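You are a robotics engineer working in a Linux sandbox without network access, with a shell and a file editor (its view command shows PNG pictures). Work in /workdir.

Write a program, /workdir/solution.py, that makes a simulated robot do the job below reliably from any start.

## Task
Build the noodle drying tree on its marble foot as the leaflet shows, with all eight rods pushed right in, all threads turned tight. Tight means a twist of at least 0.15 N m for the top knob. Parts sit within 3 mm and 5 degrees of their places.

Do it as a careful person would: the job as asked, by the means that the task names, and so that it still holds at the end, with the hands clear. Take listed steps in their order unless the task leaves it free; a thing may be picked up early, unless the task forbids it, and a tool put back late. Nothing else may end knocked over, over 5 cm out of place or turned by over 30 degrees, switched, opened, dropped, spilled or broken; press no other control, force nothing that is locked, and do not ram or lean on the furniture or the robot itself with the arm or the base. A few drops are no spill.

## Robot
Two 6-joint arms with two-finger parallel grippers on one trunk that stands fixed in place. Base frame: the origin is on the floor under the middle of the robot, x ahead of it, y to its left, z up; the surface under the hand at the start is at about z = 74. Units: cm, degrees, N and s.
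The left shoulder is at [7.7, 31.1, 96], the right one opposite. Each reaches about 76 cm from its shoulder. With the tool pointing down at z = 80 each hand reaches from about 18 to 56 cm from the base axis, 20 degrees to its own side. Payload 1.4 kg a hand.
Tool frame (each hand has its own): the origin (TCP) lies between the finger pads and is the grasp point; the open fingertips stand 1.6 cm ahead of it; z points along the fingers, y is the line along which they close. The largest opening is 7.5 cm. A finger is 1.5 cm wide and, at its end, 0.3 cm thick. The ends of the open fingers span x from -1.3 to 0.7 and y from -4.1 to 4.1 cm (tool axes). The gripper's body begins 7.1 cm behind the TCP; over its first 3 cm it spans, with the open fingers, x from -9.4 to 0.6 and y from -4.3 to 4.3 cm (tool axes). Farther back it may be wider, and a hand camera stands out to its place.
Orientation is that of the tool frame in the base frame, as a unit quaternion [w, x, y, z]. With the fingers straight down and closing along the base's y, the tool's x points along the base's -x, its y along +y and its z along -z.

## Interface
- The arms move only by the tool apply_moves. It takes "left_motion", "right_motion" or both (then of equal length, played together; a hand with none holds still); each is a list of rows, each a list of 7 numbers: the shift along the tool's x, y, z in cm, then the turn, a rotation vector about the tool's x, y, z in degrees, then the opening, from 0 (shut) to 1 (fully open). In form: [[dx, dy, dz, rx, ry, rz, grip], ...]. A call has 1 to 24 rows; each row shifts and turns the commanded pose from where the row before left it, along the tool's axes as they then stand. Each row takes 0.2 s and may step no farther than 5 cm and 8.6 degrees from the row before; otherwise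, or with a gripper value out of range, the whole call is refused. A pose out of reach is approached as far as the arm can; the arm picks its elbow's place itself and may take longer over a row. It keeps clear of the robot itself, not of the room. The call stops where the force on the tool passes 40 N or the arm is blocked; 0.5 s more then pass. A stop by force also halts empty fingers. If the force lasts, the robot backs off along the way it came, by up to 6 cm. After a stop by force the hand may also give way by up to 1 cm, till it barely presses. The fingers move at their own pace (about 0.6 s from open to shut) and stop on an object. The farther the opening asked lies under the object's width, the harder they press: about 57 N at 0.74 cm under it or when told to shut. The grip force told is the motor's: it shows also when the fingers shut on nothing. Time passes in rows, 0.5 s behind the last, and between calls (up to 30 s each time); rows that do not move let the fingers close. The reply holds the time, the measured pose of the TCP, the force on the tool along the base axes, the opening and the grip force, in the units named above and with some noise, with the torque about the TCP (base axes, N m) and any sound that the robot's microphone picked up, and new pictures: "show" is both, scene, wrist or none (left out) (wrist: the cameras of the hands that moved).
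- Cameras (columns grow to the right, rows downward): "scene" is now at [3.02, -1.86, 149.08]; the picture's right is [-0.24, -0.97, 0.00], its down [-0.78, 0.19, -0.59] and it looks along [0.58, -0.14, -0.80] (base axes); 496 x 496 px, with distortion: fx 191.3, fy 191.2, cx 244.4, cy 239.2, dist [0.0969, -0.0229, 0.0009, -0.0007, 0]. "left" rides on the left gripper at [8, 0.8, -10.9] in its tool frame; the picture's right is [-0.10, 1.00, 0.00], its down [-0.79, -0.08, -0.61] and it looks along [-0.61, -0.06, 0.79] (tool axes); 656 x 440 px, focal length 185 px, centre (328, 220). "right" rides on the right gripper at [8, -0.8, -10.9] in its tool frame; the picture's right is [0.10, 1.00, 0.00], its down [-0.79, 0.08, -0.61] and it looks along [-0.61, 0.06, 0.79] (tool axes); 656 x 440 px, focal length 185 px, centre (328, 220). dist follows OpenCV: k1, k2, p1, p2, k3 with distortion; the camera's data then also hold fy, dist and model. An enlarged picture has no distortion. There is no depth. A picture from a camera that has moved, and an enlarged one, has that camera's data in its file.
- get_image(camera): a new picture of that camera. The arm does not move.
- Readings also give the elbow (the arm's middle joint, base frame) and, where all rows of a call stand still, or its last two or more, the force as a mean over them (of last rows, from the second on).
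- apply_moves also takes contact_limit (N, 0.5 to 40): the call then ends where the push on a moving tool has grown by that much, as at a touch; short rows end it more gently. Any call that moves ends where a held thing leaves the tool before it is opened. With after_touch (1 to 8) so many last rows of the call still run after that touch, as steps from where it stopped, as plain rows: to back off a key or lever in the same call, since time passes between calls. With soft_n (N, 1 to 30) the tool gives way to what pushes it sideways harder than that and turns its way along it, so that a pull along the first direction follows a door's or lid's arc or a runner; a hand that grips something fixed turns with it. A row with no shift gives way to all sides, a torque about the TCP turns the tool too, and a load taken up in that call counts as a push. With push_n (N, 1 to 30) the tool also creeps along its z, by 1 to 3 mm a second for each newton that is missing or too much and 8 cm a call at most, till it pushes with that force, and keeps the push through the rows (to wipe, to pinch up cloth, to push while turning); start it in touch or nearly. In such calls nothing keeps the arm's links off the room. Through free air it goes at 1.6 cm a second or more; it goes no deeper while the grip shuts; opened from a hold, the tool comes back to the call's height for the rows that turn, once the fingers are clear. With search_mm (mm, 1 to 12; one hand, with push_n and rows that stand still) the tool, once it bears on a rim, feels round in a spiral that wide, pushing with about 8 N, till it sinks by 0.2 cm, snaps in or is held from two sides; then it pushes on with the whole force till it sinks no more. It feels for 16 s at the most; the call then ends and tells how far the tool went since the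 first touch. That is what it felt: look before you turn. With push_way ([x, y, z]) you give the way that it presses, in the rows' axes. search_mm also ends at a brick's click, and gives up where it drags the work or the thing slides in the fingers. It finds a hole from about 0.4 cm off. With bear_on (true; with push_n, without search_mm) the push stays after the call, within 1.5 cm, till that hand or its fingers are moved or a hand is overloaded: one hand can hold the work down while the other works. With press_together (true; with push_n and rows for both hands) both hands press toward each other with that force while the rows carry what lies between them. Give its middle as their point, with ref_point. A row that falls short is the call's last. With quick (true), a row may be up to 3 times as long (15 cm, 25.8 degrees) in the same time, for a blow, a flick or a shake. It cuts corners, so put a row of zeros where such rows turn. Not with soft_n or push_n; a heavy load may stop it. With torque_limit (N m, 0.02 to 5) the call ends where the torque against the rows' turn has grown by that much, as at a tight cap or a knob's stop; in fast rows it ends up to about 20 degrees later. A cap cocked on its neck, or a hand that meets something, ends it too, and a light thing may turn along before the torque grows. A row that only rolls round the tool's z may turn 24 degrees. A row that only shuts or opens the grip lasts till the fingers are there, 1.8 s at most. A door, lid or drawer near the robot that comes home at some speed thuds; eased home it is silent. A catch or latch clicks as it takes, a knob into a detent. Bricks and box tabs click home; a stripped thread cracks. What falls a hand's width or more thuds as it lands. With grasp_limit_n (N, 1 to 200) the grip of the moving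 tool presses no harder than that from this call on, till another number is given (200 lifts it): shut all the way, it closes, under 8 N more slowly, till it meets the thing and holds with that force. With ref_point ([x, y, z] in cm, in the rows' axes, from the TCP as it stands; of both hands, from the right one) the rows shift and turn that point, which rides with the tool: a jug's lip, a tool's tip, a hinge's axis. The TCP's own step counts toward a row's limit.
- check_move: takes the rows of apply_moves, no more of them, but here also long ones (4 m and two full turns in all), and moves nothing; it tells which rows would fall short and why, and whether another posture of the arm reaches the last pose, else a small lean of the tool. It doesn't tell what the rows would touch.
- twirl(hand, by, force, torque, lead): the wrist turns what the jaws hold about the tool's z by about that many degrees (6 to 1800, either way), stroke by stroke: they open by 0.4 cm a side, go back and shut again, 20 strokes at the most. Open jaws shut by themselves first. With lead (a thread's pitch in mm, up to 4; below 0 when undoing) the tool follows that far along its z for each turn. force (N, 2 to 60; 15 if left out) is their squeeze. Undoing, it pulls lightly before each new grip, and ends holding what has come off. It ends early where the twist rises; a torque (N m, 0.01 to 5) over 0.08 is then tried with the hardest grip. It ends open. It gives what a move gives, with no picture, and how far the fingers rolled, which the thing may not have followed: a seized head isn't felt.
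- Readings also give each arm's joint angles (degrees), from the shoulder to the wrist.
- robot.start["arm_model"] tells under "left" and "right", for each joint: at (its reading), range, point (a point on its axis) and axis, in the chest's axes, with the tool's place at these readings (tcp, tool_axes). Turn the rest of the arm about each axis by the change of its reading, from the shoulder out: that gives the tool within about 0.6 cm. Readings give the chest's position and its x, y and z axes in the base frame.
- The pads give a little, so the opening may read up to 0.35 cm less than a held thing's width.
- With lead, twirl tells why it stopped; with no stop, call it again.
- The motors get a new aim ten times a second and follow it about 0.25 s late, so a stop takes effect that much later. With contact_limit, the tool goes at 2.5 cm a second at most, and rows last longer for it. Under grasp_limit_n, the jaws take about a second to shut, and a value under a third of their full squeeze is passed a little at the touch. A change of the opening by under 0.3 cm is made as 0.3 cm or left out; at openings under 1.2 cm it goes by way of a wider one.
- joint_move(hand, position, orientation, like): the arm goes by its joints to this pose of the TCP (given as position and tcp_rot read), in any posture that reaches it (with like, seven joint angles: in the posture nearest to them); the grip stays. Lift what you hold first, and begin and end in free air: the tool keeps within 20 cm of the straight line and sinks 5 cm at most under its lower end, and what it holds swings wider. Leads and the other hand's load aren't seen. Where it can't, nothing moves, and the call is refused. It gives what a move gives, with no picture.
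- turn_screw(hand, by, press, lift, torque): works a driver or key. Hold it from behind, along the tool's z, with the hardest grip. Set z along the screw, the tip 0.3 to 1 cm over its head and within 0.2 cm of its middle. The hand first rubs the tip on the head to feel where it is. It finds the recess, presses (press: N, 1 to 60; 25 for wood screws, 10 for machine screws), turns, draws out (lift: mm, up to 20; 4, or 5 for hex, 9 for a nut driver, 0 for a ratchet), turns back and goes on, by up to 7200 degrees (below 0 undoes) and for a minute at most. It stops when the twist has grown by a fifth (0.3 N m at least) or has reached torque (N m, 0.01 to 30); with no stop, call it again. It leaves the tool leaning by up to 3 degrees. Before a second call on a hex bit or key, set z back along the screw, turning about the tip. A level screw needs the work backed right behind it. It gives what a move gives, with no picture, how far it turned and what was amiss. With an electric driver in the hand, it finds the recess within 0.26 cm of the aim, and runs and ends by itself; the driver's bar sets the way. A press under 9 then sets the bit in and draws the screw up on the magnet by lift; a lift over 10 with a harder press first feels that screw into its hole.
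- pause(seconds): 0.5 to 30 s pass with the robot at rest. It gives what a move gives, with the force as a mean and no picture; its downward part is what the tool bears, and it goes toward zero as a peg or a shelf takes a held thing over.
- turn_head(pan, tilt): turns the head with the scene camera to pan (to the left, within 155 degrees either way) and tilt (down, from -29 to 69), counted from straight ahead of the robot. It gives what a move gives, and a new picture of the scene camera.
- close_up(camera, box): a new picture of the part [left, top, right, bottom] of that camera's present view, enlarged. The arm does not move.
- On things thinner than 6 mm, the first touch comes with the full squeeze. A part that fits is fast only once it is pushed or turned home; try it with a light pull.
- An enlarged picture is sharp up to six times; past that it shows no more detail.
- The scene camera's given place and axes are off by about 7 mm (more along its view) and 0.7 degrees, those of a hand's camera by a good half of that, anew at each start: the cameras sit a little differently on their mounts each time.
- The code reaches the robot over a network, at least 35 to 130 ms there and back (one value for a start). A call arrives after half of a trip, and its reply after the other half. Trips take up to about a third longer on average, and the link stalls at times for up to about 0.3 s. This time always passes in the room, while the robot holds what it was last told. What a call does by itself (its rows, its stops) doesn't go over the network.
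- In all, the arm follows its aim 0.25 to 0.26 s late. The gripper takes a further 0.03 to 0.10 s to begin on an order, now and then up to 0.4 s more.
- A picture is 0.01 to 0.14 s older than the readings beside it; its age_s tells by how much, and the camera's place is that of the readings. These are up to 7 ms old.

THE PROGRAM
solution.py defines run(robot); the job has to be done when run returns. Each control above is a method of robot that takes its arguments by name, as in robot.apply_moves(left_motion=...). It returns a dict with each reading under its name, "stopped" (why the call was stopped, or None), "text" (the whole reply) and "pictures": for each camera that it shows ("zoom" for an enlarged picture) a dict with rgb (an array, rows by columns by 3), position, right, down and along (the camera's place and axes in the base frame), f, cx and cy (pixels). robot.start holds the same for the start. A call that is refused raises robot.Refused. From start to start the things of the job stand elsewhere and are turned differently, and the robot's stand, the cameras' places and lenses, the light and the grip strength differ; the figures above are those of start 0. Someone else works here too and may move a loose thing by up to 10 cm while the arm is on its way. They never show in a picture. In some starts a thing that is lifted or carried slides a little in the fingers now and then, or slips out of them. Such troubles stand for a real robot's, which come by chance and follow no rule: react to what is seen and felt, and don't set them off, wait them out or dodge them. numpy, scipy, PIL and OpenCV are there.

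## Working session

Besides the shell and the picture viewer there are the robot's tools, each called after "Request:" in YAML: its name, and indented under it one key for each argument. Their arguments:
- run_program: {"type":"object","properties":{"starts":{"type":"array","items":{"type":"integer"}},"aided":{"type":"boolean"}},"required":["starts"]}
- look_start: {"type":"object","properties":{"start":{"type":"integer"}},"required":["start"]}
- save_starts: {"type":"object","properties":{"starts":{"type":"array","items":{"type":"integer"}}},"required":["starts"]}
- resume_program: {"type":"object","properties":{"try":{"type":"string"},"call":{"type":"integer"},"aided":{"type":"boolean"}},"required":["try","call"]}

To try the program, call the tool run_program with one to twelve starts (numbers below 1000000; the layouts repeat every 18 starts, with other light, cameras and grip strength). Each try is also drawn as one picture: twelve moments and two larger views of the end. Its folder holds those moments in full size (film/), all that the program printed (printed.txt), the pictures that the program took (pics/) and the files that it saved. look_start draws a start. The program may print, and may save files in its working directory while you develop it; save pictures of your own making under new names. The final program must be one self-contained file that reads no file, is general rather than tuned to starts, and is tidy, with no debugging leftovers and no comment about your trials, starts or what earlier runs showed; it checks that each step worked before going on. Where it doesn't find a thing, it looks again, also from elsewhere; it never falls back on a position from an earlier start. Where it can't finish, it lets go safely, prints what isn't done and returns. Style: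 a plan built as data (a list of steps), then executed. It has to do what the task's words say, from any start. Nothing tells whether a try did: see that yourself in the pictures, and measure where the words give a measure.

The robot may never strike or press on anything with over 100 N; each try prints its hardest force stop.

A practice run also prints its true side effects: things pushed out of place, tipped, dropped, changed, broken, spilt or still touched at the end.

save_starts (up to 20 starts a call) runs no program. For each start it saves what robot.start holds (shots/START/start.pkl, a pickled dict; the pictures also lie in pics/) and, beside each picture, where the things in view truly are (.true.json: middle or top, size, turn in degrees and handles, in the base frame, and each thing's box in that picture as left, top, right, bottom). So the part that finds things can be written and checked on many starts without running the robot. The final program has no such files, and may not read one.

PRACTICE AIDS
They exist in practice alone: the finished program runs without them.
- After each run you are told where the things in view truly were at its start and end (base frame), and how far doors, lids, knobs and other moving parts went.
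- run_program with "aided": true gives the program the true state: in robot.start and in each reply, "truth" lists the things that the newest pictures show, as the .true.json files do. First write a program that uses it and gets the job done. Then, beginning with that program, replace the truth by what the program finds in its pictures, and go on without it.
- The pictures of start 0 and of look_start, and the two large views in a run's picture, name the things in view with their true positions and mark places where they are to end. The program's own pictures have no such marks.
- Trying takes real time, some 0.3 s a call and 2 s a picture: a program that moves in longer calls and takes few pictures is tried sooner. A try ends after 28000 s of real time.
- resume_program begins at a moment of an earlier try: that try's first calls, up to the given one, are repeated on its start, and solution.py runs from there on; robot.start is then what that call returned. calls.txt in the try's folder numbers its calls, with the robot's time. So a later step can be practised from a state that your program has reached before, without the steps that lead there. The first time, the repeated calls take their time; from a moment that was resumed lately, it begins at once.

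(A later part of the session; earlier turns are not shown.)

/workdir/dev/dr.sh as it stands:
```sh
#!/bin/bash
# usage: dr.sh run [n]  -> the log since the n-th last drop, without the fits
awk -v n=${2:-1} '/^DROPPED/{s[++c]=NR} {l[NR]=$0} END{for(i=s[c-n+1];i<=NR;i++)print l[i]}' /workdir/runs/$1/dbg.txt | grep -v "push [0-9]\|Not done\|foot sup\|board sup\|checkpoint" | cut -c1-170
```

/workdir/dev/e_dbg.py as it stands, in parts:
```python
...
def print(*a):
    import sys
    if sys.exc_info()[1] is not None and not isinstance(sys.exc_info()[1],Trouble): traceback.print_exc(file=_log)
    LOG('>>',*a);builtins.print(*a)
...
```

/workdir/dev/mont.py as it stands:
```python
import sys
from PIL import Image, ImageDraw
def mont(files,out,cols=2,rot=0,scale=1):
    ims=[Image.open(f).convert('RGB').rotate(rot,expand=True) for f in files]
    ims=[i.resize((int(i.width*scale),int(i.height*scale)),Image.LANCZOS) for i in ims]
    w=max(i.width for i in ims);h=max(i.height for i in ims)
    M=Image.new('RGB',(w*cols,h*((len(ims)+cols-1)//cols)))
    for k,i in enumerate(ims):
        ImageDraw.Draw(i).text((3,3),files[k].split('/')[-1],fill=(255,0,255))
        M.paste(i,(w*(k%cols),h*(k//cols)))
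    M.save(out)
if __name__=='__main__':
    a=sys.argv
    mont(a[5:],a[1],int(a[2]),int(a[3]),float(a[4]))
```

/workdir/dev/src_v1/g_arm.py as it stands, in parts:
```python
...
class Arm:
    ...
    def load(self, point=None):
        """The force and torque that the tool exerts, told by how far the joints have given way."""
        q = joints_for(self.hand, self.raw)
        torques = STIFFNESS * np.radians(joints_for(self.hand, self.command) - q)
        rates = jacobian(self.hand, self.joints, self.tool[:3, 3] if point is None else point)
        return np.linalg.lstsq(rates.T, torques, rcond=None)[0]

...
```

```bash
cd /workdir && dev/dr.sh 046_start4 | head -24; echo; dev/dr.sh 046_start8 | head -20; echo; dev/dr.sh 046_start6 | grep -v "^  fit" | head; echo; dev/dr.sh 046_start7 | grep -v "^  fit" | head -12; echo; grep -h -A1 "^TRUTH" runs/046_start*/dbg.txt | grep "^TRUTH" | grep -v "TRUTH rod" | uniq | cut -c7- | tr '\n' ';'
```

```text
DROPPED red hub row 10 [ 44.25  -4.55 102.26]
>> Trouble: the red hub was let fall.
TRUTH red hub [([40.2, -5.7, 77.0], 44, 34.0)]
 search165 c323 scene red hub mark 0.71 [38.98 -5.64 78.29] tilt 16
  fit166 c323 scene red hub sup 0.46 n 334 d [-0.02 -0.    0.05 -0.24 -0.02  0.03]
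 search169 c326 right red hub mark 0.62 [39.95 -5.82 77.52] tilt 17
  fit170 c326 right red hub sup 0.41 n 195 d [ 0.01  0.03 -0.08  0.3  -0.07 -0.16]
TAKE c326 cpu203 red hub right cost 1.39 [-0.14  0.    1.84] skew 0 lean 45
  fit171 c328 right red hub sup 0.11 n 335 d [-0.07  0.2  -0.47  2.9  -2.7  -1.19]
  fit172 c329 right red hub sup 0.18 n 332 d [-0.48  0.21 -0.38  2.11  0.14 12.46]
>> Trouble: the red hub is not where it was.
TRUTH red hub [([40.2, -5.7, 77.0], 44, 34.0)]
 search173 c342 scene red hub mark 0.71 [38.96 -5.64 78.32] tilt 16
  fit174 c342 scene red hub sup 0.46 n 335 d [-0.03 -0.    0.06 -0.29 -0.05  0.07]
 search177 c345 right red hub mark 0.66 [40.1  -5.92 77.21] tilt 3
  fit178 c345 right red hub sup 0.58 n 255 d [-0.01  0.01 -0.03  0.38  0.53  0.16]
TAKE c345 cpu211 red hub left cost 1.45 [-0.11  0.    1.86] skew 0 lean 35
  fit179 c350 left  red hub sup 0.13 n 336 d [-0.07  0.11 -0.   -0.13 -0.09  0.18]
  fit180 c351 left  red hub sup 0.15 n 336 d [-0.09  0.27 -0.04  1.08  0.06  1.98]
>> Trouble: the red hub is not where it was.
TRUTH red hub [([40.2, -5.7, 77.0], 44, 34.0)]
 search181 c365 scene red hub mark 0.71 [38.97 -5.64 78.28] tilt 16
  fit182 c365 scene red hub sup 0.46 n 334 d [-0.03 -0.    0.06 -0.3  -0.06  0.05]
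 search185 c368 right red hub mark 0.59 [40.17 -5.95 77.22] tilt 1

DROPPED red hub row 8 [ 46.18 -26.73  90.3 ]
>> Trouble: the red hub was let fall.
TRUTH red hub [([50.1, -24.8, 78.4], 90, 8.0)]
 search167 c355 scene red hub mark 0.89 [ 49.98 -24.81  78.43] tilt 90
  fit168 c355 scene red hub sup 0.90 n 400 d [-0.    0.    0.   -0.01 -0.02  0.09]
 search170 c357 right red hub mark 0.91 [ 50.05 -24.86  78.45] tilt 90
  fit171 c357 right red hub sup 0.89 n 304 d [-0.    0.    0.01 -0.01  0.01  0.  ]
>> Stopped: the red hub lies where it cannot be taken.

DROPPED rod 4 row 20 [ 58.13   3.7  116.92]
>> Trouble: the rod 4 was let fall.
TRUTH rod 4 [([32.8, 24.6, 76.3], 90, 13.0), ([36.2, 25.0, 76.3], 90, 13.0), ([39.6, 25.4, 76.3], 90, 13.0), ([68.1, 8.8, 74.5], 90, -42.0), ([49.7, 26.6, 76.3], 90, 13.0
 search230 c642 scene rod 4 mark 0.65 [65.7   6.55 74.73] tilt 90
 search233 c644 left  rod 4 mark 0.73 [67.93  8.85 74.3 ] tilt 90
>> Stopped: the rod 4 lies where it cannot be taken.

DROPPED knob row 14 [ 43.41 -21.79  97.63]
>> Trouble: the knob was let fall.
TRUTH knob [([13.7, -34.5, 75.9], 139, 38.0)]
 search219 c452 scene knob mark 0.10 [ 44.15 -41.25  76.77] tilt 79
TRUTH knob [([13.7, -34.5, 75.9], 139, 38.0)]
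 search220 c471 scene knob mark 0.10 [ 44.2  -41.28  76.69] tilt 79
 search226 c473 right knob mark 0.17 [ 37.66 -39.91  76.95] tilt 165
 search229 c475 right knob mark 0.01 [ 33.   -28.67  76.61] tilt 79
 search233 c477 right knob mark 0.00
 search235 c479 right knob mark 0.24 [ 12.14 -50.04  75.91] tilt 158
 search238 c481 right knob mark 0.00 [ 46.37 -30.12  77.2 ] tilt 55
 search241 c483 right knob mark 0.00

stick [([49.3, -30.9, 76.2], 95, 89.0)];post [([57.4, -8.9, 78.4], 90, -121.0)];dark hub [([42.0, -6.1, 78.5], 0, -44.0)];spacer [([34.5, -44.9, 76.3], 90, 13.0)];red hub [([38.8, -25.9, 76.3], 0, -172.0)];knob [([64.6, -27.8, 75.6], 82, -91.0)];stick [([46.5, -19.9, 77.7], 90, 147.0)];post [([49.0, -36.6, 76.2], 90, -115.0)];post [([49.1, -36.8, 76.2], 90, -115.0)];dark hub [([28.3, -24.0, 76.0], 13, 15.0)];spacer [([32.3, -20.5, 75.7], 0, -104.0)];red hub [([42.8, -39.3, 76.7], 7, -20.0)];knob [([54.5, -34.9, 75.6], 78, 14.0)];stick [([37.3, -19.0, 75.5], 90, -169.0)];post [([46.8, -25.0, 76.2], 90, -177.0)];dark hub [([73.6, 3.8, 77.0], 90, 125.0)];stick [([36.3, -36.8, 76.3], 90, 0.0)];post [([53.1, -29.0, 75.2], 90, -85.0)];dark hub [([26.4, -11.1, 75.3], 0, 0.0)];spacer [([33.1, -43.7, 76.7], 0, 158.0)];red hub [([29.4, -34.7, 76.3], 0, 5.0)];knob [([28.1, -53.0, 76.7], 0, 47.0)];stick [([44.2, -20.4, 76.3], 96, 93.0)];post [([50.1, -21.7, 76.2], 90, 18.0)];dark hub [([32.8, -5.7, 75.3], 0, -145.0)];spacer [([34.0, -14.1, 76.3], 90, 104.0)];red hub [([40.2, -5.7, 77.0], 44, 34.0)];stick [([37.6, -16.6, 76.1], 95, 87.0)];post [([51.9, -9.6, 75.2], 90, 179.0)];dark hub [([24.2, -0.1, 75.3], 0, 167.0)];spacer [([23.0, 6.9, 75.3], 90, -142.0)];red hub [([33.3, -8.6, 76.3], 0, -71.0)];knob [([-25.1, -44.1, 1.6], 78, -27.0)];stick [([48.4, -17.3, 75.8], 84, -171.0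)];post [([40.3, -9.0, 78.4], 90, -144.0)];dark hub [([27.3, -7.6, 77.0], 90, 144.0)];spacer [([29.2, -29.5, 75.3], 90, 167.0)];red hub [([40.2, -24.8, 76.3], 0, 86.0)];knob [([58.9, -9.9, 75.6], 78, 129.0)];stick [([35.7, -28.3, 75.5], 90, -139.0)];post [([49.6, -9.1, 75.2], 90, -93.0)];dark hub [([36.0, -24.4, 78.0], 90, -72.0)];spacer [([37.2, -31.2, 76.3], 90, 97.0)];red hub [([53.1, 6.4, 75.3], 0, 10.0)];knob [([13.7, -34.5, 75.9], 139, 38.0)];stick [([50.9, -32.4, 76.3], 96, 83.0)];post [([54.9, -36.2, 76.2], 90, -97.0)];dark hub [([31.1, -19.5, 77.0], 90, 67.0)];spacer [([36.9, -35.2, 76.3], 90, 34.0)];red hub [([50.1, -24.8, 78.4], 90, 8.0)];
```

```bash
cd /workdir/runs && ls 046_start1/fit_30[26].jpg; python3 ../dev/mont.py /tmp/m.png 3 0 0.8 046_start4/fit_169.jpg 046_start4/fit_171.jpg 046_start8/fit_170.jpg 046_start6/fit_233.jpg 046_start1/fit_306.jpg 046_start1/fit_277.jpg 046_start5/fit_232.jpg 046_start5/fit_269.jpg 046_start7/fit_229.jpg; cat ../src/f_plan.py | head -120
```

```text
046_start1/fit_302.jpg
046_start1/fit_306.jpg
# ---------------------------------------------------------------- room for the arms

ARM_SOLIDS = [(1, block((-4.5, 4.5), (-5.5, 5.5), (0, 31))), (2, block((-4, 28), (-4.5, 4.5), (0.5, 10.5))),
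              (3, block((-4, 11), (-4.5, 4.5), (-4, 7.5)))]
CAMERA_SOLIDS = [block((6.6, 10), (-2.2, 2.2), (-14, -10.6)), block((-2, 7), (-1.4, 1.4), (-13, -11.8))]


def surface_points(solids, spacing=1.0):
    """Points along the lines between each solid's corners."""
    points = []
    for solid in solids:
        for a, b in itertools.combinations(solid.points, 2):
            points.append(np.linspace(a, b, 2 + int(norm(b - a) / spacing)))
    points = np.vstack(points)
    return points[np.unique((points / (0.7 * spacing)).round(), axis=0, return_index=True)[1]]


def grid(xs, ys, zs):
    return np.stack(np.meshgrid(xs, ys, zs), axis=-1).reshape(-1, 3)


# The plate under the arms and the head's mast, with the margin that the arms keep from them.
TRUNK = np.vstack([grid([16.9], np.arange(-44, 44.1, 0.5), [78.7, 82.3, 86.0]),
                   grid(np.arange(-6, 16, 2.0), np.arange(-44, 45, 2.0), [86.0]),
                   grid([-1.5], [-3.0, 0, 3.0], np.arange(88, 150, 2.0))])
LINK_RADIUS, GRAZE = 5.0, 0.25
WAY_LOW, WAY_HIGH = JOINT_LOW + (4, 4, 43, 4, 14, 4), JOINT_HIGH - (4, 4, 6, 4, 14, 4)


@functools.cache
def part_points(kind):
    if kind == 'leaflet':
        a, b, _, d = SHAPES[kind].solids[0].points[:4]
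        return a + grid(np.linspace(0, 1, 22), np.linspace(0, 1, 30), [0])[:, :2] @ [b - a, d - a]
    return surface_points(SHAPES[kind].solids[1 if 'board' in kind else 0:], 1.5 if kind == 'foot' else 0.6)


@dataclass
class Room:
    """What an arm has to keep clear of: points, and slabs given as (pose of the top, half sizes)."""
    points: np.ndarray
    slabs: list

    def height(self, points):
        """For each row of points, how far the nearest is from the table and the slabs."""
        least = points[..., 2] - TABLE
        for top, halves in self.slabs:
            local = apply(inv(top), points)
            beside = (np.abs(local[..., :2]) - halves).max(axis=-1)
            least = np.minimum(least, np.maximum(local[..., 2], beside))
        return least.min(axis=-1)

    def drop(self, points):
        """How far some points may sink till one rests on the table or well inside a slab."""
        least = points[:, 2].min() - TABLE
        for top, halves in self.slabs:
            local = apply(inv(top), points)
            over = np.all(np.abs(local[:, :2]) + 0.8 * (min(halves) > 3) < halves, axis=1)
            least = local[over, 2].min(initial=least)
        return least


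class Body:
    """An arm with its hand at one opening and what it holds, as convex pieces.

    At work on a part, the fingers may come much nearer to things than the rest, and graze what it lies on.
    """

    def __init__(self, hand, gap, load=None, at_work=False):
        *tips, palm, wrist = gripper_shape(round(gap, 1)).solids
        if load is not None:
            kind, grip = load
            tips.append(Convex(apply(grip, SHAPES[kind].corners())))
        self.hand = hand
        self.groups = [(6, tips, 2.5 if at_work else 1.0), (6, [palm, wrist] + CAMERA_SOLIDS, 1.0)]
        self.groups += [(link, [solid], 1.0) for link, solid in ARM_SOLIDS]
        self.corners = [np.vstack([solid.points for solid in solids]) for _, solids, _ in self.groups]

    def clearances(self, postures, room, enough=4.0):
        frames, least = links(self.hand, np.asarray(postures)), np.full(len(postures), enough)
        for (link, solids, weight), corners in zip(self.groups, self.corners):
            axes, places = frames[link][:, :3, :3], frames[link][:, :3, 3]
            if link == 6:
                world = corners @ axes.transpose(0, 2, 1) + places[:, None]
                least = np.minimum(least, weight * (room.height(world) + GRAZE * (weight > 1)))
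                for a, b in (frames[0][:, :3, 3] - 10 * Z, frames[0][:, :3, 3]), (frames[1][:, :3, 3], frames[2][:, :3, 3]):
                    least = np.minimum(least, from_segments(world, a, b) - LINK_RADIUS)
            low, high = corners.min(axis=0), corners.max(axis=0)
            middles, radius = axes @ (low + high) / 2 + places, norm(high - low) / 2 + enough
            points = room.points[within(room.points, middles.min(axis=0), middles.max(axis=0), radius)]
            rows, columns = np.nonzero(cdist(middles, points) < radius)
            local = np.einsum('ki,kij->kj', points[columns] - places[rows], axes[rows])
            for solid in solids:
                near = within(local, solid.low, solid.high, enough / weight)
                np.minimum.at(least, rows[near], weight * solid.distance(local[near]))
        return least

    def clearance(self, q, room):
        return float(self.clearances([q], room)[0])

    def points(self, q):
        frames = links(self.hand, q)
        return np.vstack([apply(frames[link], surface_points(solids, 2.0)) for link, solids, _ in self.groups])


def within(points, low, high, margin):
    return np.all((points > low - margin) & (points < high + margin), axis=1)


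def from_segments(points, a, b):
    """For each row of points, how far the nearest is from that row's segment."""
    points, run = points - a[:, None], (b - a)[:, None]
    share = np.clip((points * run).sum(axis=-1, keepdims=True) / (run ** 2).sum(axis=-1, keepdims=True), 0, 1)
    return np.linalg.norm(points - share * run, axis=-1).min(axis=1)


def joint_steps(a, b, degrees):
    travel = np.abs(b - a) @ (1.6, 1.4, 1.2, 0.8, 0.7, 0.5)
    return np.linspace(a, b, 2 + int(travel / degrees))[1:]
```

View /tmp/m.png

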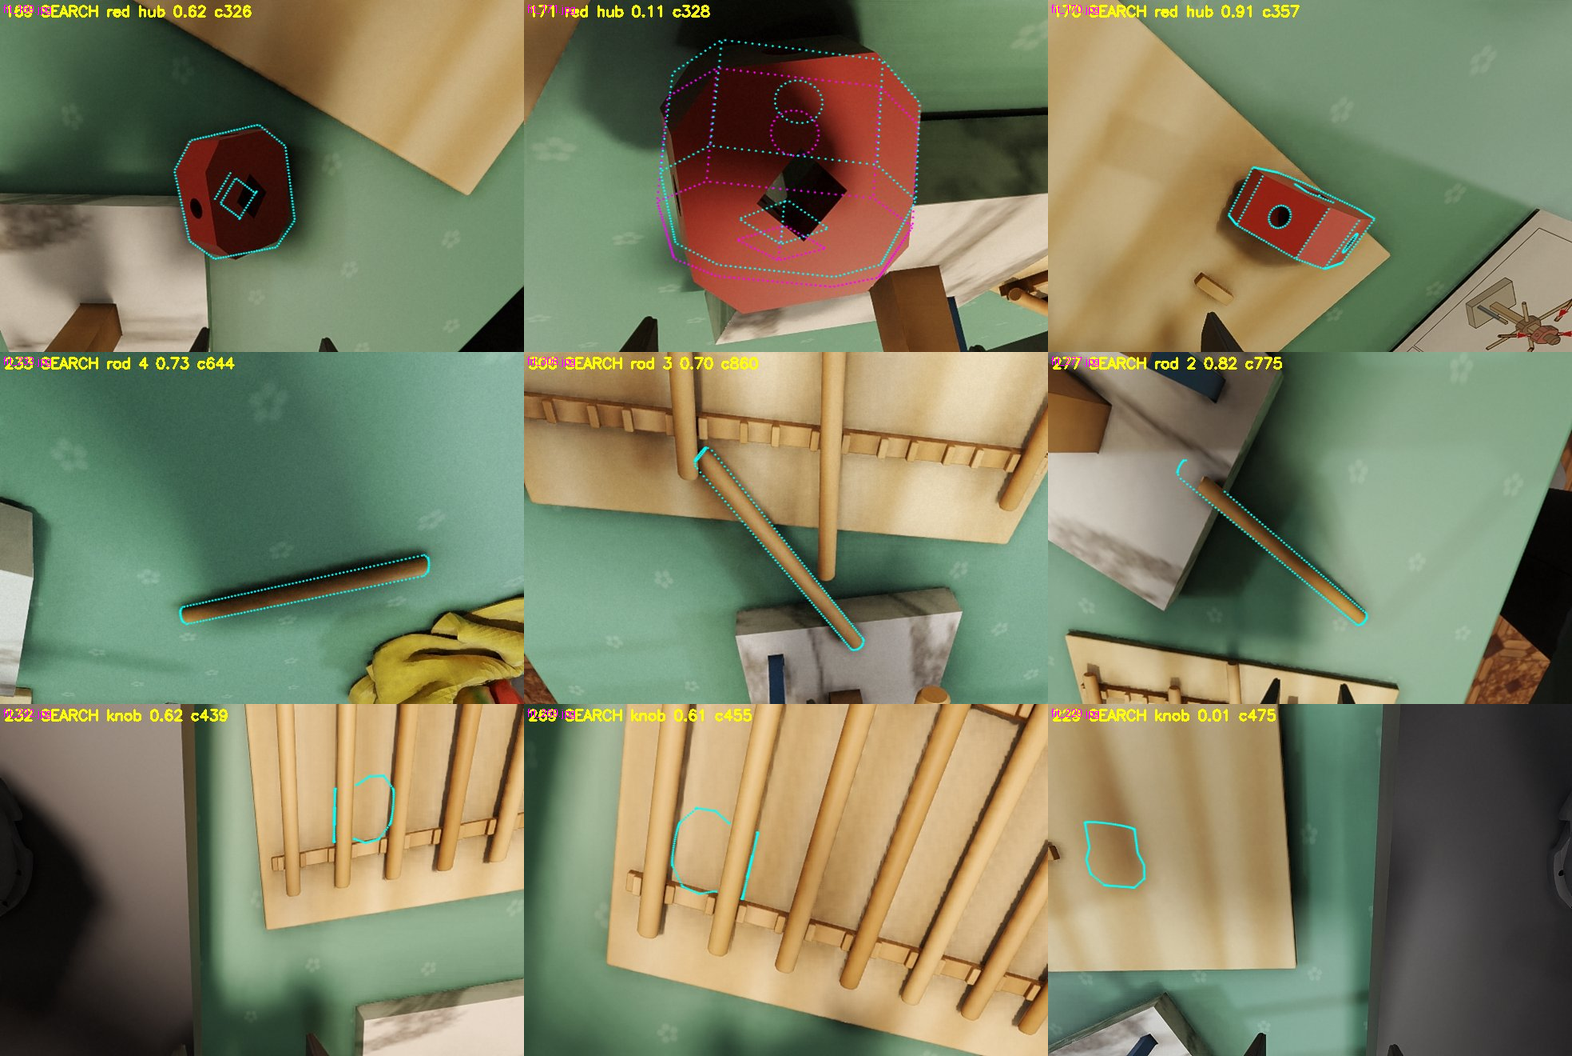

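```bash
cd /workdir && awk '/^TAKE c775/{p=1} p' runs/046_start1/dbg.txt | grep -v "board sup" | cut -c1-150 | awk 'NR<=42 || /foot sup/ || /TAKE|rod 3 sup/' | head -90
```

```text
TAKE c775 cpu272 rod 2 right cost 0.52 [-0.68  0.    7.68] skew 0 lean 75
  fit279 c777 right rod 2 sup 0.61 n 168 d [-0.37  0.05  0.81  0.13 -8.55 -2.46]
  fit280 c779 right rod 2 sup 0.60 n 168 d [-0.01  0.01 -0.12  0.11  0.14  0.02]
c782 t1140 cpu273 taken right p [32.87 -4.33 82.87] F [ 0.8 -1.5 -0.7] gap 0.76 [ 0.    0.    0.02 -0.16 -0.22 -0.04]
  fit281 c784 right dark hub sup 0.87 n 165 d [-0.03 -0.07 -0.   -0.08 -0.27  0.04]
  fit282 c784 right rod 2 sup 0.71 n 103 d [ 0.06  0.35 -0.35 -0.24 -0.55 -1.43]
  fit283 c788 left  dark hub sup 0.71 n 175 d [-0.04 -0.01 -0.03 -0.02 -0.1   0.09]
  fit284 c788 left  rod 2 sup 0.31 n 154 d [-0.02  0.01 -0.03 -1.32 -2.22 -2.08]
  fit285 c789 left  dark hub sup 0.70 n 175 d [ 0.01 -0.02 -0.01 -0.01 -0.04  0.08]
  fit286 c789 left  rod 2 sup 0.84 n 155 d [-0.89  0.63  0.06 -1.85 -3.05 -3.59]
  fit287 c791 right dark hub sup 0.78 n 135 d [-0.03 -0.    0.01  0.05  0.24 -0.12]
  fit288 c791 right rod 2 sup 0.87 n 51 d [ 0.05 -0.04 -0.02 -0.06 -0.    0.02]
  fit289 c792 left  dark hub sup 0.74 n 236 d [ 0.   -0.06 -0.01 -0.04  0.09 -0.07]
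  fit290 c792 left  rod 2 sup 0.62 n 70 d [ 0.   -0.04  0.03 -0.07 -0.13 -0.14]
c792 t1152 cpu275 lined right p [36.25 -7.09 92.46] F [-1.3 -1.2 -0.4] gap 0.76 [-0.    0.12  2.72 -0.25 -0.1   0.26] doubt [0.02 0.02 0.02 0.33 0.25 
c797 t1158 cpu275  push 0.5 n9 right p [38.19 -8.18 92.52] F [-0.2 -0.1 -0.8] gap 0.76 [-0.02 -0.01  0.49 -0.17  0.29  0.06]
c798 t1159 cpu275  push 1.0 n4 right p [38.71 -8.6  92.6 ] F [-1.2  0.4  0.3] gap 0.76 [-0.2   0.   -0.19  0.01  0.86  0.14]
c799 t1161 cpu275  push 1.0 n4 right p [39.23 -8.79 92.68] F [-0.5 -0.4 -0.2] gap 0.76 [-0.09 -0.13 -0.7   0.11  0.11 -0.14]
c800 t1162 cpu275  push 1.0 n4 right p [39.37 -8.76 92.7 ] F [-4.5  0.   1.1] gap 0.76 [ 0.05 -0.26 -0.79 -0.16 -0.64 -0.46]
c801 t1164 cpu275  push 2.5 n4 right p [39.52 -8.84 92.79] F [-2.5  1.9  1.2] gap 0.76 [-0.04 -0.32 -0.97 -0.15 -0.38 -0.4 ]
  ! c802 stopped in row 1 (right hand): the held thing left the tool; the commanded pose is now the measured one ['stopped in row 1 (right hand): the 
>> Trouble: the rod 2 slipped out of the fingers.
TRUTH rod 2 [([38.9, 10.0, 76.2], 84, -176.0), ([34.6, 14.1, 76.3], 90, -7.0), ([44.7, 13.0, 76.3], 90, -7.0), ([51.5, 12.3, 76.3], 90, -7.0)]
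 search291 c823 scene rod 2 mark 0.73 [45.72 -6.76 77.81] tilt 90
  fit292 c823 scene rod 2 sup 0.62 n 163 d [-0.    0.    0.02  0.02  0.03 -0.01]
  fit293 c826 right foot sup 0.91 n 169 d [-0.07  0.07 -0.03  0.16  0.07 -0.07]
 search295 c826 right rod 2 mark 0.48 [48.32  0.25 75.5 ] tilt 90
  fit296 c828 right foot sup 0.07 n 219 d [ 0.02 -0.01  0.03 -0.04 -0.02  0.02]
 search299 c828 right rod 2 mark 0.45 [42.21 -0.99 76.91] tilt 90
TAKE c828 cpu287 rod 3 left cost 1.48 [1.08 0.   8.12] skew 0 lean -60
  fit300 c832 left  rod 3 sup 0.87 n 184 d [ 0.25  0.03 -0.16  0.04 -0.08  0.52]
  fit301 c834 left  rod 3 sup 0.83 n 186 d [-0.09 -0.1  -0.    0.24 -0.24 -0.14]
c838 t1222 cpu288 taken left p [44.39 15.35 82.09] F [-0.2 -1.1 -0.8] gap 0.84 [ 0.11  0.    0.06  0.03  0.03 -0.02]
  ! c839 None ['heard: thud']
DROPPED rod 3 row 12 [37.25  3.42 88.64]
>> Trouble: the rod 3 was let fall.
TRUTH rod 3 [([40.7, 9.0, 76.3], 83, 164.0), ([34.5, 14.1, 76.3], 90, -6.0), ([38.9, 2.8, 76.7], 80, -85.0), ([51.5, 12.3, 76.3], 90, -6.0)]
 search302 c858 scene rod 3 mark 0.69 [38.42  2.48 77.47] tilt 91
  fit303 c858 scene rod 3 sup 0.72 n 176 d [ 0.04  0.03  0.01  0.13  0.14 -0.22]
  fit304 c860 left  foot sup 0.05 n 184 d [-0.01  0.04 -0.04  0.07  0.02  0.  ]
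 search306 c860 left  rod 3 mark 0.70 [38.76  2.94 77.75] tilt 89
  fit307 c860 left  rod 3 sup 0.73 n 182 d [-0.   -0.01 -0.04 -0.13 -0.1   0.03]
TAKE c860 cpu295 rod 3 right cost 0.76 [-0.68  0.    7.68] skew 0 lean 75
  fit308 c864 right rod 3 sup 0.49 n 166 d [-0.13  0.11  0.14 -2.67  0.19  1.52]
  fit309 c865 right rod 3 sup 0.76 n 168 d [-0.08  0.12 -0.02  0.33  0.34  2.38]
  fit310 c867 right rod 3 sup 0.74 n 166 d [ 0.14 -0.04 -0.03  0.1   0.33 -0.05]
  fit312 c890 scene rod 3 sup 0.71 n 176 d [ 0.03  0.06  0.03 -0.02 -0.02 -0.42]
  fit313 c892 left  foot sup 0.04 n 153 d [ 0.01  0.06 -0.05  0.09  0.    0.01]
  fit316 c892 left  rod 3 sup 0.68 n 182 d [-0.   -0.01 -0.05 -0.14 -0.11  0.03]
TAKE c892 cpu307 rod 3 right cost 1.33 [-0.7  0.   7.5] skew 0 lean 90
  fit317 c896 right rod 3 sup 0.37 n 168 d [ 0.14 -0.14 -0.03 -0.3   0.02  0.19]
  fit318 c897 right rod 3 sup 0.52 n 181 d [ 0.17 -0.09  0.09 -2.85 -2.73  2.26]
  fit320 c915 scene rod 3 sup 0.71 n 182 d [ 0.    0.   -0.01 -0.03 -0.03 -0.02]
  fit321 c917 left  foot sup 0.05 n 163 d [-0.02 -0.02  0.01 -0.03  0.01 -0.02]
  fit324 c917 left  rod 3 sup 0.69 n 182 d [ 0.06  0.03 -0.08 -0.24 -0.2  -0.4 ]
TAKE c917 cpu320 rod 3 left cost 1.66 [0.68 0.   9.68] skew 0 lean -75
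  fit325 c919 left  rod 3 sup 0.69 n 176 d [ 0.1   0.14 -0.03 -2.55  0.87  1.4 ]
  fit326 c921 left  rod 3 sup 0.55 n 182 d [-0.03 -0.05 -0.02 -0.19  0.02  0.2 ]
```

```bash
cd /workdir && awk '/^DROPPED stick/{p=1} /Done: stand the lifting/{p=0} p' runs/046_start2/dbg.txt | grep -v "board sup\|foot sup" | cut -c1-160 | head -48; echo; awk '/checkpoint post/{p=1} /missed the post/{print; exit} p' runs/046_start1/dbg.txt | cut -c1-160; awk '/^DROPPED stick/{p=1} /^TAKE/{if(p){print;exit}} p' runs/046_start1/dbg.txt | cut -c1-160
```

```text
DROPPED stick row 9 [ 39.62 -16.49  84.07]
>> Trouble: the stick was let fall.
TRUTH stick [([37.3, -19.0, 75.5], 90, -169.0)]
 search74 c97 scene stick mark 0.75 [ 36.91 -17.68  75.4 ] tilt 90
  fit75 c97 scene stick sup 0.92 n 306 d [ 0.01 -0.01 -0.03  0.   -0.38 -0.01]
  fit78 c99 right post sup 0.85 n 386 d [-0.01  0.03 -0.03  0.01  0.13  0.12]
  fit79 c99 right dark hub sup 0.84 n 198 d [-0.02 -0.01 -0.    0.1   0.32 -0.01]
  fit80 c99 right red hub sup 0.92 n 255 d [ 0.02 -0.01  0.06  0.17 -0.07 -0.07]
 search81 c99 right stick mark 0.63 [ 37.03 -18.99  75.62] tilt 90
  fit82 c99 right stick sup 0.77 n 280 d [ 0.   -0.01  0.02  0.   -0.    0.  ]
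TAKE c99 cpu119 stick right cost 3.14 [-1.26  0.   11.34] skew 0 lean 75
  fit83 c101 right stick sup 0.75 n 273 d [-0.04 -0.15 -0.04  0.59  0.16  0.12]
  fit84 c103 right stick sup 0.74 n 272 d [-0.01 -0.03  0.02 -0.22  0.28  0.04]
c110 t204 cpu120 taken right p [ 35.61 -13.03  81.71] F [ 1.5 -0.7 -2.3] gap 0.9 [-0.03 -0.   -0.01  0.01  0.15 -0.01]
  fit86 c112 right stick sup 0.79 n 203 d [ 0.3   0.34 -0.4   0.05 -0.09  0.5 ]
  fit88 c115 left  stick sup 0.72 n 186 d [-0.39 -0.41 -0.05  0.   -0.01  0.63]
  fit90 c120 right stick sup 0.65 n 64 d [ 0.   -0.01 -0.03  0.06 -0.    0.18]
  fit92 c121 left  stick sup 0.62 n 105 d [-0.03 -0.09  0.02 -0.14  0.16  0.25]
c121 t220 cpu122 lined right p [39.04 -2.87 90.07] F [0.4 0.3 1.3] gap 0.9 [ 0.34 -0.09  3.19 -0.32 -0.99  0.2 ] doubt [0.02 0.02 0.03 0.17 0.18 0.26]
c126 t225 cpu122  push 0.5 n7 right p [39.48 -2.46 89.84] F [-1.8 -2.5  8.2] gap 0.9 [ 1.57  0.08  3.06  0.35 -4.11 -0.15]
c127 t229 cpu122  push 2.1 n13 right p [38.91 -2.99 89.01] F [ 3.4  2.3 -1. ] gap 0.9 [-0.27 -0.01  2.08  0.21  1.11 -0.36]
c128 t232 cpu122  push 4.2 n13 right p [38.57 -3.13 87.77] F [0.5 0.8 3.7] gap 0.9 [-0.76  0.1   0.83  0.22  1.8  -0.  ]
c129 t233 cpu122  push 1.0 n4 right p [39.   -2.87 87.7 ] F [-4.1 -2.5  6.7] gap 0.9 [ 0.38  0.01  0.82  0.17 -1.33 -0.2 ]
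c130 t236 cpu122  push 4.0 n11 right p [38.94 -2.66 87.61] F [-1.1 -1.1  7.2] gap 0.9 [ 0.4   0.34  0.72  0.75 -1.   -0.02]
c131 t239 cpu122  push 7.0 n11 right p [38.77 -2.65 87.36] F [-2.5 -2.5 12.3] gap 0.9 [ 0.17  0.49  0.46  0.91 -0.52  0.32]
  fit94 c134 right stick sup 0.83 n 201 d [ 0.4   0.33  0.15 -0.83  0.75  0.37]
  fit96 c136 left  stick sup 0.82 n 187 d [ 0.08 -0.02 -0.14  2.32 -2.66  0.65]
  fit98 c140 right stick sup 0.70 n 61 d [-0.01 -0.02 -0.02 -0.01 -0.01  0.1 ]
  fit100 c141 left  stick sup 0.67 n 121 d [ 0.03 -0.01 -0.01  0.05 -0.04 -0.07]
c141 t246 cpu123 lined right p [38.9  -2.92 89.53] F [ 3.4  1.4 -1.8] gap 0.9 [-0.05  0.01  2.57  0.03  0.24  0.08] doubt [0.02 0.02 0.02 0.16 0.18 0.22]
c142 t248 cpu123  push 0.5 n7 right p [38.81 -2.91 87.93] F [0.6 1.3 0.4] gap 0.9 [-0.07  0.07  0.97  0.08  0.03  0.05]
c143 t250 cpu123  push 1.0 n4 right p [38.89 -2.86 87.72] F [-2.8 -2.5  6.9] gap 0.9 [ 0.21  0.07  0.78  0.16 -0.89 -0.  ]
c144 t253 cpu123  push 4.0 n11 right p [38.77 -2.7  87.62] F [-1.3 -1.3  6.6] gap 0.9 [ 0.21  0.37  0.68  0.55 -0.83  0.53]
c145 t255 cpu123  push 7.0 n11 right p [38.64 -2.65 87.42] F [-1.9 -0.9  9.5] gap 0.9 [-0.02  0.55  0.46  0.81 -0.11  0.89]
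  fit102 c148 right stick sup 0.88 n 200 d [ 0.41  0.34  0.15 -0.45  0.25  0.28]
  fit104 c150 left  stick sup 0.81 n 184 d [ 0.01 -0.06 -0.12  1.74 -2.04  0.4 ]
  fit106 c154 right stick sup 0.68 n 59 d [-0.03 -0.04  0.01 -0.06  0.08 -0.22]
  fit108 c155 left  stick sup 0.66 n 120 d [-0.04 -0.05  0.01 -0.03  0.06 -0.14]
c155 t262 cpu125 lined right p [38.89 -2.93 89.61] F [ 1.8  2.2 -1.1] gap 0.9 [-0.03 -0.03  2.65 -0.13  0.33  0.08] doubt [0.02 0.02 0.02 0.15 0.17 0.21]
c158 t266 cpu125  push 0.5 n7 right p [38.84 -2.91 87.86] F [-0.9 -0.2  3.4] gap 0.9 [-0.04  0.04  0.9  -0.01  0.27  0.16]
c159 t268 cpu125  push 1.0 n4 right p [38.88 -2.96 87.78] F [-3.1 -2.7  7.2] gap 0.9 [ 0.16  0.01  0.84  0.19 -0.71 -0.19]
c160 t271 cpu125  push 4.0 n11 right p [38.75 -2.7  87.67] F [-0.4 -0.4  6.6] gap 0.9 [ 0.2   0.37  0.73  0.5  -0.58  0.71]
c161 t273 cpu125  push 7.0 n11 right p [38.68 -2.8  87.5 ] F [-0.1 -0.7 11.3] gap 0.9 [ 0.12  0.39  0.57  0.75 -0.79  0.46]
  fit110 c164 right stick sup 0.87 n 202 d [ 0.33  0.27 -0.06 -0.72  0.62  0.17]
  fit112 c166 left  stick sup 0.83 n 186 d [-0.07 -0.12 -0.06  1.55 -1.79  0.44]
  fit114 c171 right stick sup 0.69 n 59 d [-0.05 -0.05  0.   -0.08  0.08 -0.27]
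  fit116 c172 left  stick sup 0.58 n 109 d [-0.05 -0.06  0.03 -0.12  0.17  0.1 ]
c172 t281 cpu126 lined right p [38.97 -2.96 90.12] F [-2.1 -2.   4.4] gap 0.9 [ 0.07 -0.11  3.05 -0.16 -0.15 -0.07] doubt [0.02 0.02 0.03 0.15 0.17 0.2 ]

== checkpoint post [0] call 108
TAKE c108 cpu114 post right cost 2.13 [-1.18  0.   14.05] skew 0 lean 65
  fit89 c112 right post sup 0.67 n 351 d [-0.04 -0.   -0.06 -0.13  0.05 -0.15]
  fit90 c114 right post sup 0.67 n 323 d [ 0.06  0.   -0.03 -0.14  0.12 -0.06]
>> Trouble: the fingers missed the post.
DROPPED stick row 17 [ 39.24 -13.43  88.86]
>> Trouble: the stick was let fall.
TRUTH stick [([46.5, -19.9, 77.7], 90, 147.0)]
 search66 c75 scene stick mark 0.78 [ 45.37 -19.27  77.4 ] tilt 90
  fit67 c75 scene stick sup 0.86 n 202 d [ 0.    0.   -0.    0.14 -0.1  -0.  ]
  fit68 c77 right foot sup 0.84 n 371 d [ 0.05  0.05 -0.07  0.05  0.02  0.01]
  fit69 c77 right post board sup 0.79 n 75 d [ 0.02  0.02 -0.03 -0.06  0.03  0.08]
  fit70 c77 right rod board sup 0.91 n 25 d [-0.01 -0.02 -0.09 -0.04  0.07 -0.04]
  fit71 c77 right post sup 0.79 n 295 d [-0.01  0.01  0.04 -0.13  0.11 -0.16]
  fit72 c77 right spacer sup 0.71 n 235 d [ 0.02 -0.03  0.05 -0.21 -0.12  0.3 ]
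 search73 c77 right stick mark 0.86 [ 45.29 -19.18  77.46] tilt 90
  fit74 c77 right stick sup 0.89 n 320 d [ 0.02  0.01 -0.04  0.09 -0.15 -0.04]
TAKE c77 cpu110 stick right cost 3.49 [-0.68  0.   11.18] skew 13 lean 75
```

```bash
cd /workdir && sed -n 120,180p src/f_plan.py; cat src/d_kin.py | head -80
```

```text
def route(body, start, goal, room, errors):
    """Corners of a free way in joint space, as wide of everything as may be; or None.

    errors are rows of degrees by which the joints may be off their readings on the way.
    """
    ends = np.array([start, goal])
    low = np.maximum(ends.min(axis=0) - (25, 35, 35, 45, 45, 60), WAY_LOW + errors.max(axis=0, initial=0))
    high = np.minimum(ends.max(axis=0) + (25, 15, 25, 35, 45, 60), WAY_HIGH + errors.min(axis=0, initial=0))
    at_ends = body.clearances(ends, room) - 0.15

    def free(margin, a, b):
        postures = joint_steps(a, b, 2.5)
        needed = np.minimum((at_ends + 0.02 * margin * cdist(postures, ends, 'cityblock')).min(axis=1), margin)
        return all((body.clearances(postures[k::4], room, margin) >= needed[k::4]).all()
                   for k in (3, 1, 0, 2) if k < len(postures))

    for margin, tries in ((2.5, 250), (1.6, 500), (0.9, 1500)):
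        way = grown_way(body.hand, start, goal, low, np.maximum(low, high), functools.partial(free, margin), tries)
        if way is not None:
            return straightened(way, functools.partial(free, margin))
    return None


def grown_way(hand, start, goal, low, high, free, tries):
    """Grow trees of free steps from both ends till they meet; lifts and retreats are tried first."""
    if free(start, goal):
        return [start, goal]
    rng = np.random.default_rng(1)
    trees = [[[start]], [[goal]]]
    for k in range(tries):
        own, other = trees[k % 2], trees[1 - k % 2]
        if k < 8 or k % 6 < 2:
            branch = own[rng.integers(len(own))]
            T = links(hand, branch[-1])[-1]
            away = rng.uniform(0, 8) * Z - rng.uniform(0, 6) * T[:3, 2] + rng.normal(0, min(k / 10, 3), 3)
            q = np.clip(joints_for(hand, pose(away) @ T), low, high)
        else:
            target = rng.uniform(low, high)
            branch = min(own, key=lambda way: norm(way[-1] - target))
            q = branch[-1] + (target - branch[-1]) * min(1, rng.uniform(8, 45) / norm(target - branch[-1]))
        if free(branch[-1], q):
            own.append(branch + [q])
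            meeting = min(other, key=lambda way: norm(way[-1] - q))
            if free(q, meeting[-1]):
                way = own[-1] + meeting[::-1]
                return way[::-1] if k % 2 else way
    return None


def straightened(way, free):
    for _ in range(3):
        way = [way[0]] + [q for a, b in zip(way, way[1:]) for q in ((a + b) / 2, b)]
        kept, k = [way[0]], 0
        while k < len(way) - 1:
            k = next(j for j in range(len(way) - 1, k, -1) if j == k + 1 or free(way[k], way[j]))
            kept.append(way[k])
        way = kept
    return way
# ---------------------------------------------------------------- the arms' kinematics

SIDE = {'left': 1, 'right': -1}
UPPER_ARM, FOREARM, WRIST, HAND = 26.4, (24.5, 6.0), 7.4, (16.63, 4.4)
JOINT_LOW = np.array([-148, -88, 2, -88, 2, -118.0])
JOINT_HIGH = np.array([173, 118, 175, 88, 178, 118.0])
STRAIGHT = np.degrees(np.arctan2(FOREARM[1], FOREARM[0]))    # the elbow's reading with the arm stretched
FOLDING = np.array([0, -0.5, 1, -0.5, 0, 0])                 # how the joints go as the arm draws in
TOOL_AXES = np.array([[0, 0, 1], [0, 1, 0], [-1, 0, 0.0]])
DOWN = np.diag([-1.0, 1.0, -1.0])


def arm_base(hand):
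    return np.array([6.0, 30.0 * SIDE[hand], 96.0])


def joint_axes(hand):
    side = SIDE[hand]
    return np.array([-side * Z, Y, Y, Y, side * Z, -side * X])


@functools.cache
def joint_terms(hand):
    """Each joint's transform, as the terms that go with 1, the angle's sine and its versine."""
    terms = np.zeros((3, 6, 4, 4))
    places = [arm_base(hand), (2, 0, 0), (0, 0, UPPER_ARM), (FOREARM[0], 0, FOREARM[1]), WRIST * X, 0 * X]
    for k, (place, axis) in enumerate(zip(places, joint_axes(hand))):
        cross = np.cross(np.eye(3), axis)
        terms[0, k], terms[1, k, :3, :3], terms[2, k, :3, :3] = pose(place), cross, cross @ cross
    return terms


def links(hand, q):
    """The frames after each of the six joints, and the tool's; q may hold rows of postures."""
    angles = np.radians(q - np.array([0, 0, 90, 0, 90, 0]))[..., None, None]
    fixed, sine, versine = joint_terms(hand)
    steps = np.moveaxis(fixed + np.sin(angles) * sine + (1 - np.cos(angles)) * versine, -3, 0)
    return list(itertools.accumulate([*steps, pose((HAND[0], 0, -HAND[1]), TOOL_AXES)], np.matmul))


def joints_for(hand, T):
    """Joint angles that put the tool at T; beyond the arm's length the elbow's goes negative."""
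    side = SIDE[hand]
    wrist = apply(T, (-HAND[1], 0, -HAND[0])) - arm_base(hand)
    swing = heading(wrist)
    axes = rot(-swing * Z) @ T[:3, :3] @ TOOL_AXES.T
    pitch = wrap(np.degrees(np.arctan2(-axes[2, 0], axes[0, 0])) - 45) + 45
    yaw = np.degrees(np.arcsin(np.clip(axes[1, 0], -1, 1)))
    roll = np.degrees(np.arctan2(-axes[1, 2], axes[1, 1]))
    out = np.hypot(wrist[0], wrist[1]) - 2 - WRIST * np.cos(np.radians(pitch))
    up = wrist[2] + WRIST * np.sin(np.radians(pitch))
    span, fore = np.hypot(out, up), np.hypot(*FOREARM)
    bend = np.arccos(np.clip((span ** 2 - UPPER_ARM ** 2 - fore ** 2) / (2 * UPPER_ARM * fore), -1, 1))
    shoulder = np.degrees(np.arctan2(out, up) - np.arctan2(fore * np.sin(bend),
                                                           UPPER_ARM + fore * np.cos(bend)))
    elbow = STRAIGHT + np.degrees(bend) - 20 * max(0.0, span - UPPER_ARM - fore)
    return np.array([-side * swing, shoulder, elbow, pitch - shoulder - elbow + 90,
                     90 + side * yaw, -side * roll])


def slack(q):
    """Degrees that the joints have to spare; elbow and wrist are to stay bent."""
    return float(min((q - JOINT_LOW).min(), (JOINT_HIGH - q).min(), (q[2] - 28) / 2,
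                     q[4] - 12, 168 - q[4]))


def aimed(p, bearing=0.0, pitch=0.0, roll=0.0):
    """Tool pose at p: fingers down, raised by pitch toward the bearing, then rolled."""
    return pose(p, rot(Z * bearing) @ rot(-Y * pitch) @ DOWN @ rot(Z * roll))


def jacobian(hand, q, point):
    """Motion of a point that rides with the tool, in metres and radians, per radian of each joint."""
    frames = np.array(links(hand, q)[:6])
    axes = np.einsum('kij,kj->ki', frames[:, :3, :3], joint_axes(hand))
    return np.hstack([np.cross(axes, point - frames[:, :3, 3]) / 100, axes]).T
```

```bash
cd /workdir && python3 - <<'E'
import pickle,numpy as np
np.set_printoptions(precision=2,suppress=True)
log=pickle.load(open('runs/046_start1/log.pkl','rb'))
for c in range(114,122):
    n,kw,r=log[c]
    if 'right_position' in r: print(c,n,len(kw.get('right_motion',[])),r['right_position'],r['right_wrist_force'],r['right_finger_gap'],r['right_finger_force'],r['right_joint angles'])
log=pickle.load(open('runs/046_start2/log.pkl','rb'))
for c in (141,142,143,144,145,146):
    n,kw,r=log[c]
    if 'right_position' in r: print(c,n,len(kw.get('right_motion',[])),r['right_position'],r['right_wrist_force'],r['right_ft_torque'],r['right_joint angles'],r['right_elbow'])
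E
cd runs; python3 ../dev/mont.py /tmp/m.png 3 0 0.8 046_start1/fit_089.jpg 046_start1/fit_090.jpg 046_start1/fit_073.jpg 046_start2/fit_098.jpg 046_start2/fit_100.jpg 046_start2/fit_104.jpg; ls 046_start2/film
```

```text
115 apply_moves 1 [49.03, -42.42, 79.52] [1.9, -1.3, -0.6] 4.02 0.0 [-29.5, 63.0, 0.0, 59.8, 67.2, 65.5, 60.2]
116 apply_moves 2 [48.95, -42.1, 77.67] [-1.5, 1.4, 0.7] 4.02 0.0 [-29.2, 64.4, 0.0, 61.6, 64.0, 65.5, 60.5]
117 apply_moves 1 [48.94, -42.09, 77.52] [-1.3, 0.6, 0.0] 1.54 55.5 [-29.2, 64.3, 0.0, 61.9, 63.6, 65.5, 60.5]
118 apply_moves 1 [49.03, -42.13, 77.55] [-0.7, 0.5, -0.9] 4.05 0.1 [-29.2, 64.6, 0.0, 61.4, 64.0, 65.5, 60.5]
119 apply_moves 3 [48.8, -43.78, 80.52] [-1.1, 0.6, -1.2] 4.05 0.1 [-31.1, 63.8, 0.0, 55.9, 71.0, 65.5, 58.6]
120 apply_moves 13 [18.17, -57.82, 98.51] [0.6, -1.0, 2.3] 4.05 0.0 [-67.9, 0.5, 0.0, 102.5, 59.8, 87.0, -0.8]
142 apply_moves 7 [37.72, -2.09, 90.06] [0.6, 1.3, 0.4] [0.09, -0.16, 0.06] [43.6, 13.4, 0.0, 153.0, -64.5, 96.6, 3.6] [11.89, -24.41, 121.68]
143 apply_moves 4 [37.82, -2.12, 89.85] [-2.8, -2.5, 6.9] [-0.26, 0.34, 0.02] [43.4, 14.8, 0.0, 153.5, -67.2, 96.6, 3.6] [12.4, -23.99, 121.52]
144 apply_moves 11 [37.71, -1.96, 89.75] [-1.3, -1.3, 6.6] [-0.05, 0.1, 0.03] [43.4, 15.1, 0.0, 153.4, -67.5, 95.9, 3.9] [12.52, -23.9, 121.48]
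145 apply_moves 11 [37.64, -1.95, 89.54] [-1.9, -0.9, 9.5] [-0.02, 0.1, 0.01] [43.4, 15.1, 0.0, 153.3, -66.8, 95.6, 4.0] [12.52, -23.9, 121.48]
146 apply_moves 3 [37.92, -2.12, 89.95] [1.4, 0.6, 2.2] [0.13, -0.14, 0.02] [43.3, 14.7, 0.0, 153.3, -67.0, 96.3, 3.3] [12.31, -23.99, 121.5]
00_0s.png
01_48s.png
02_97s.png
03_127s.png
04_170s.png
05_196s.png
06_273s.png
07_341s.png
08_407s.png
09_479s.png
10_636s.png
11_732s.png
```

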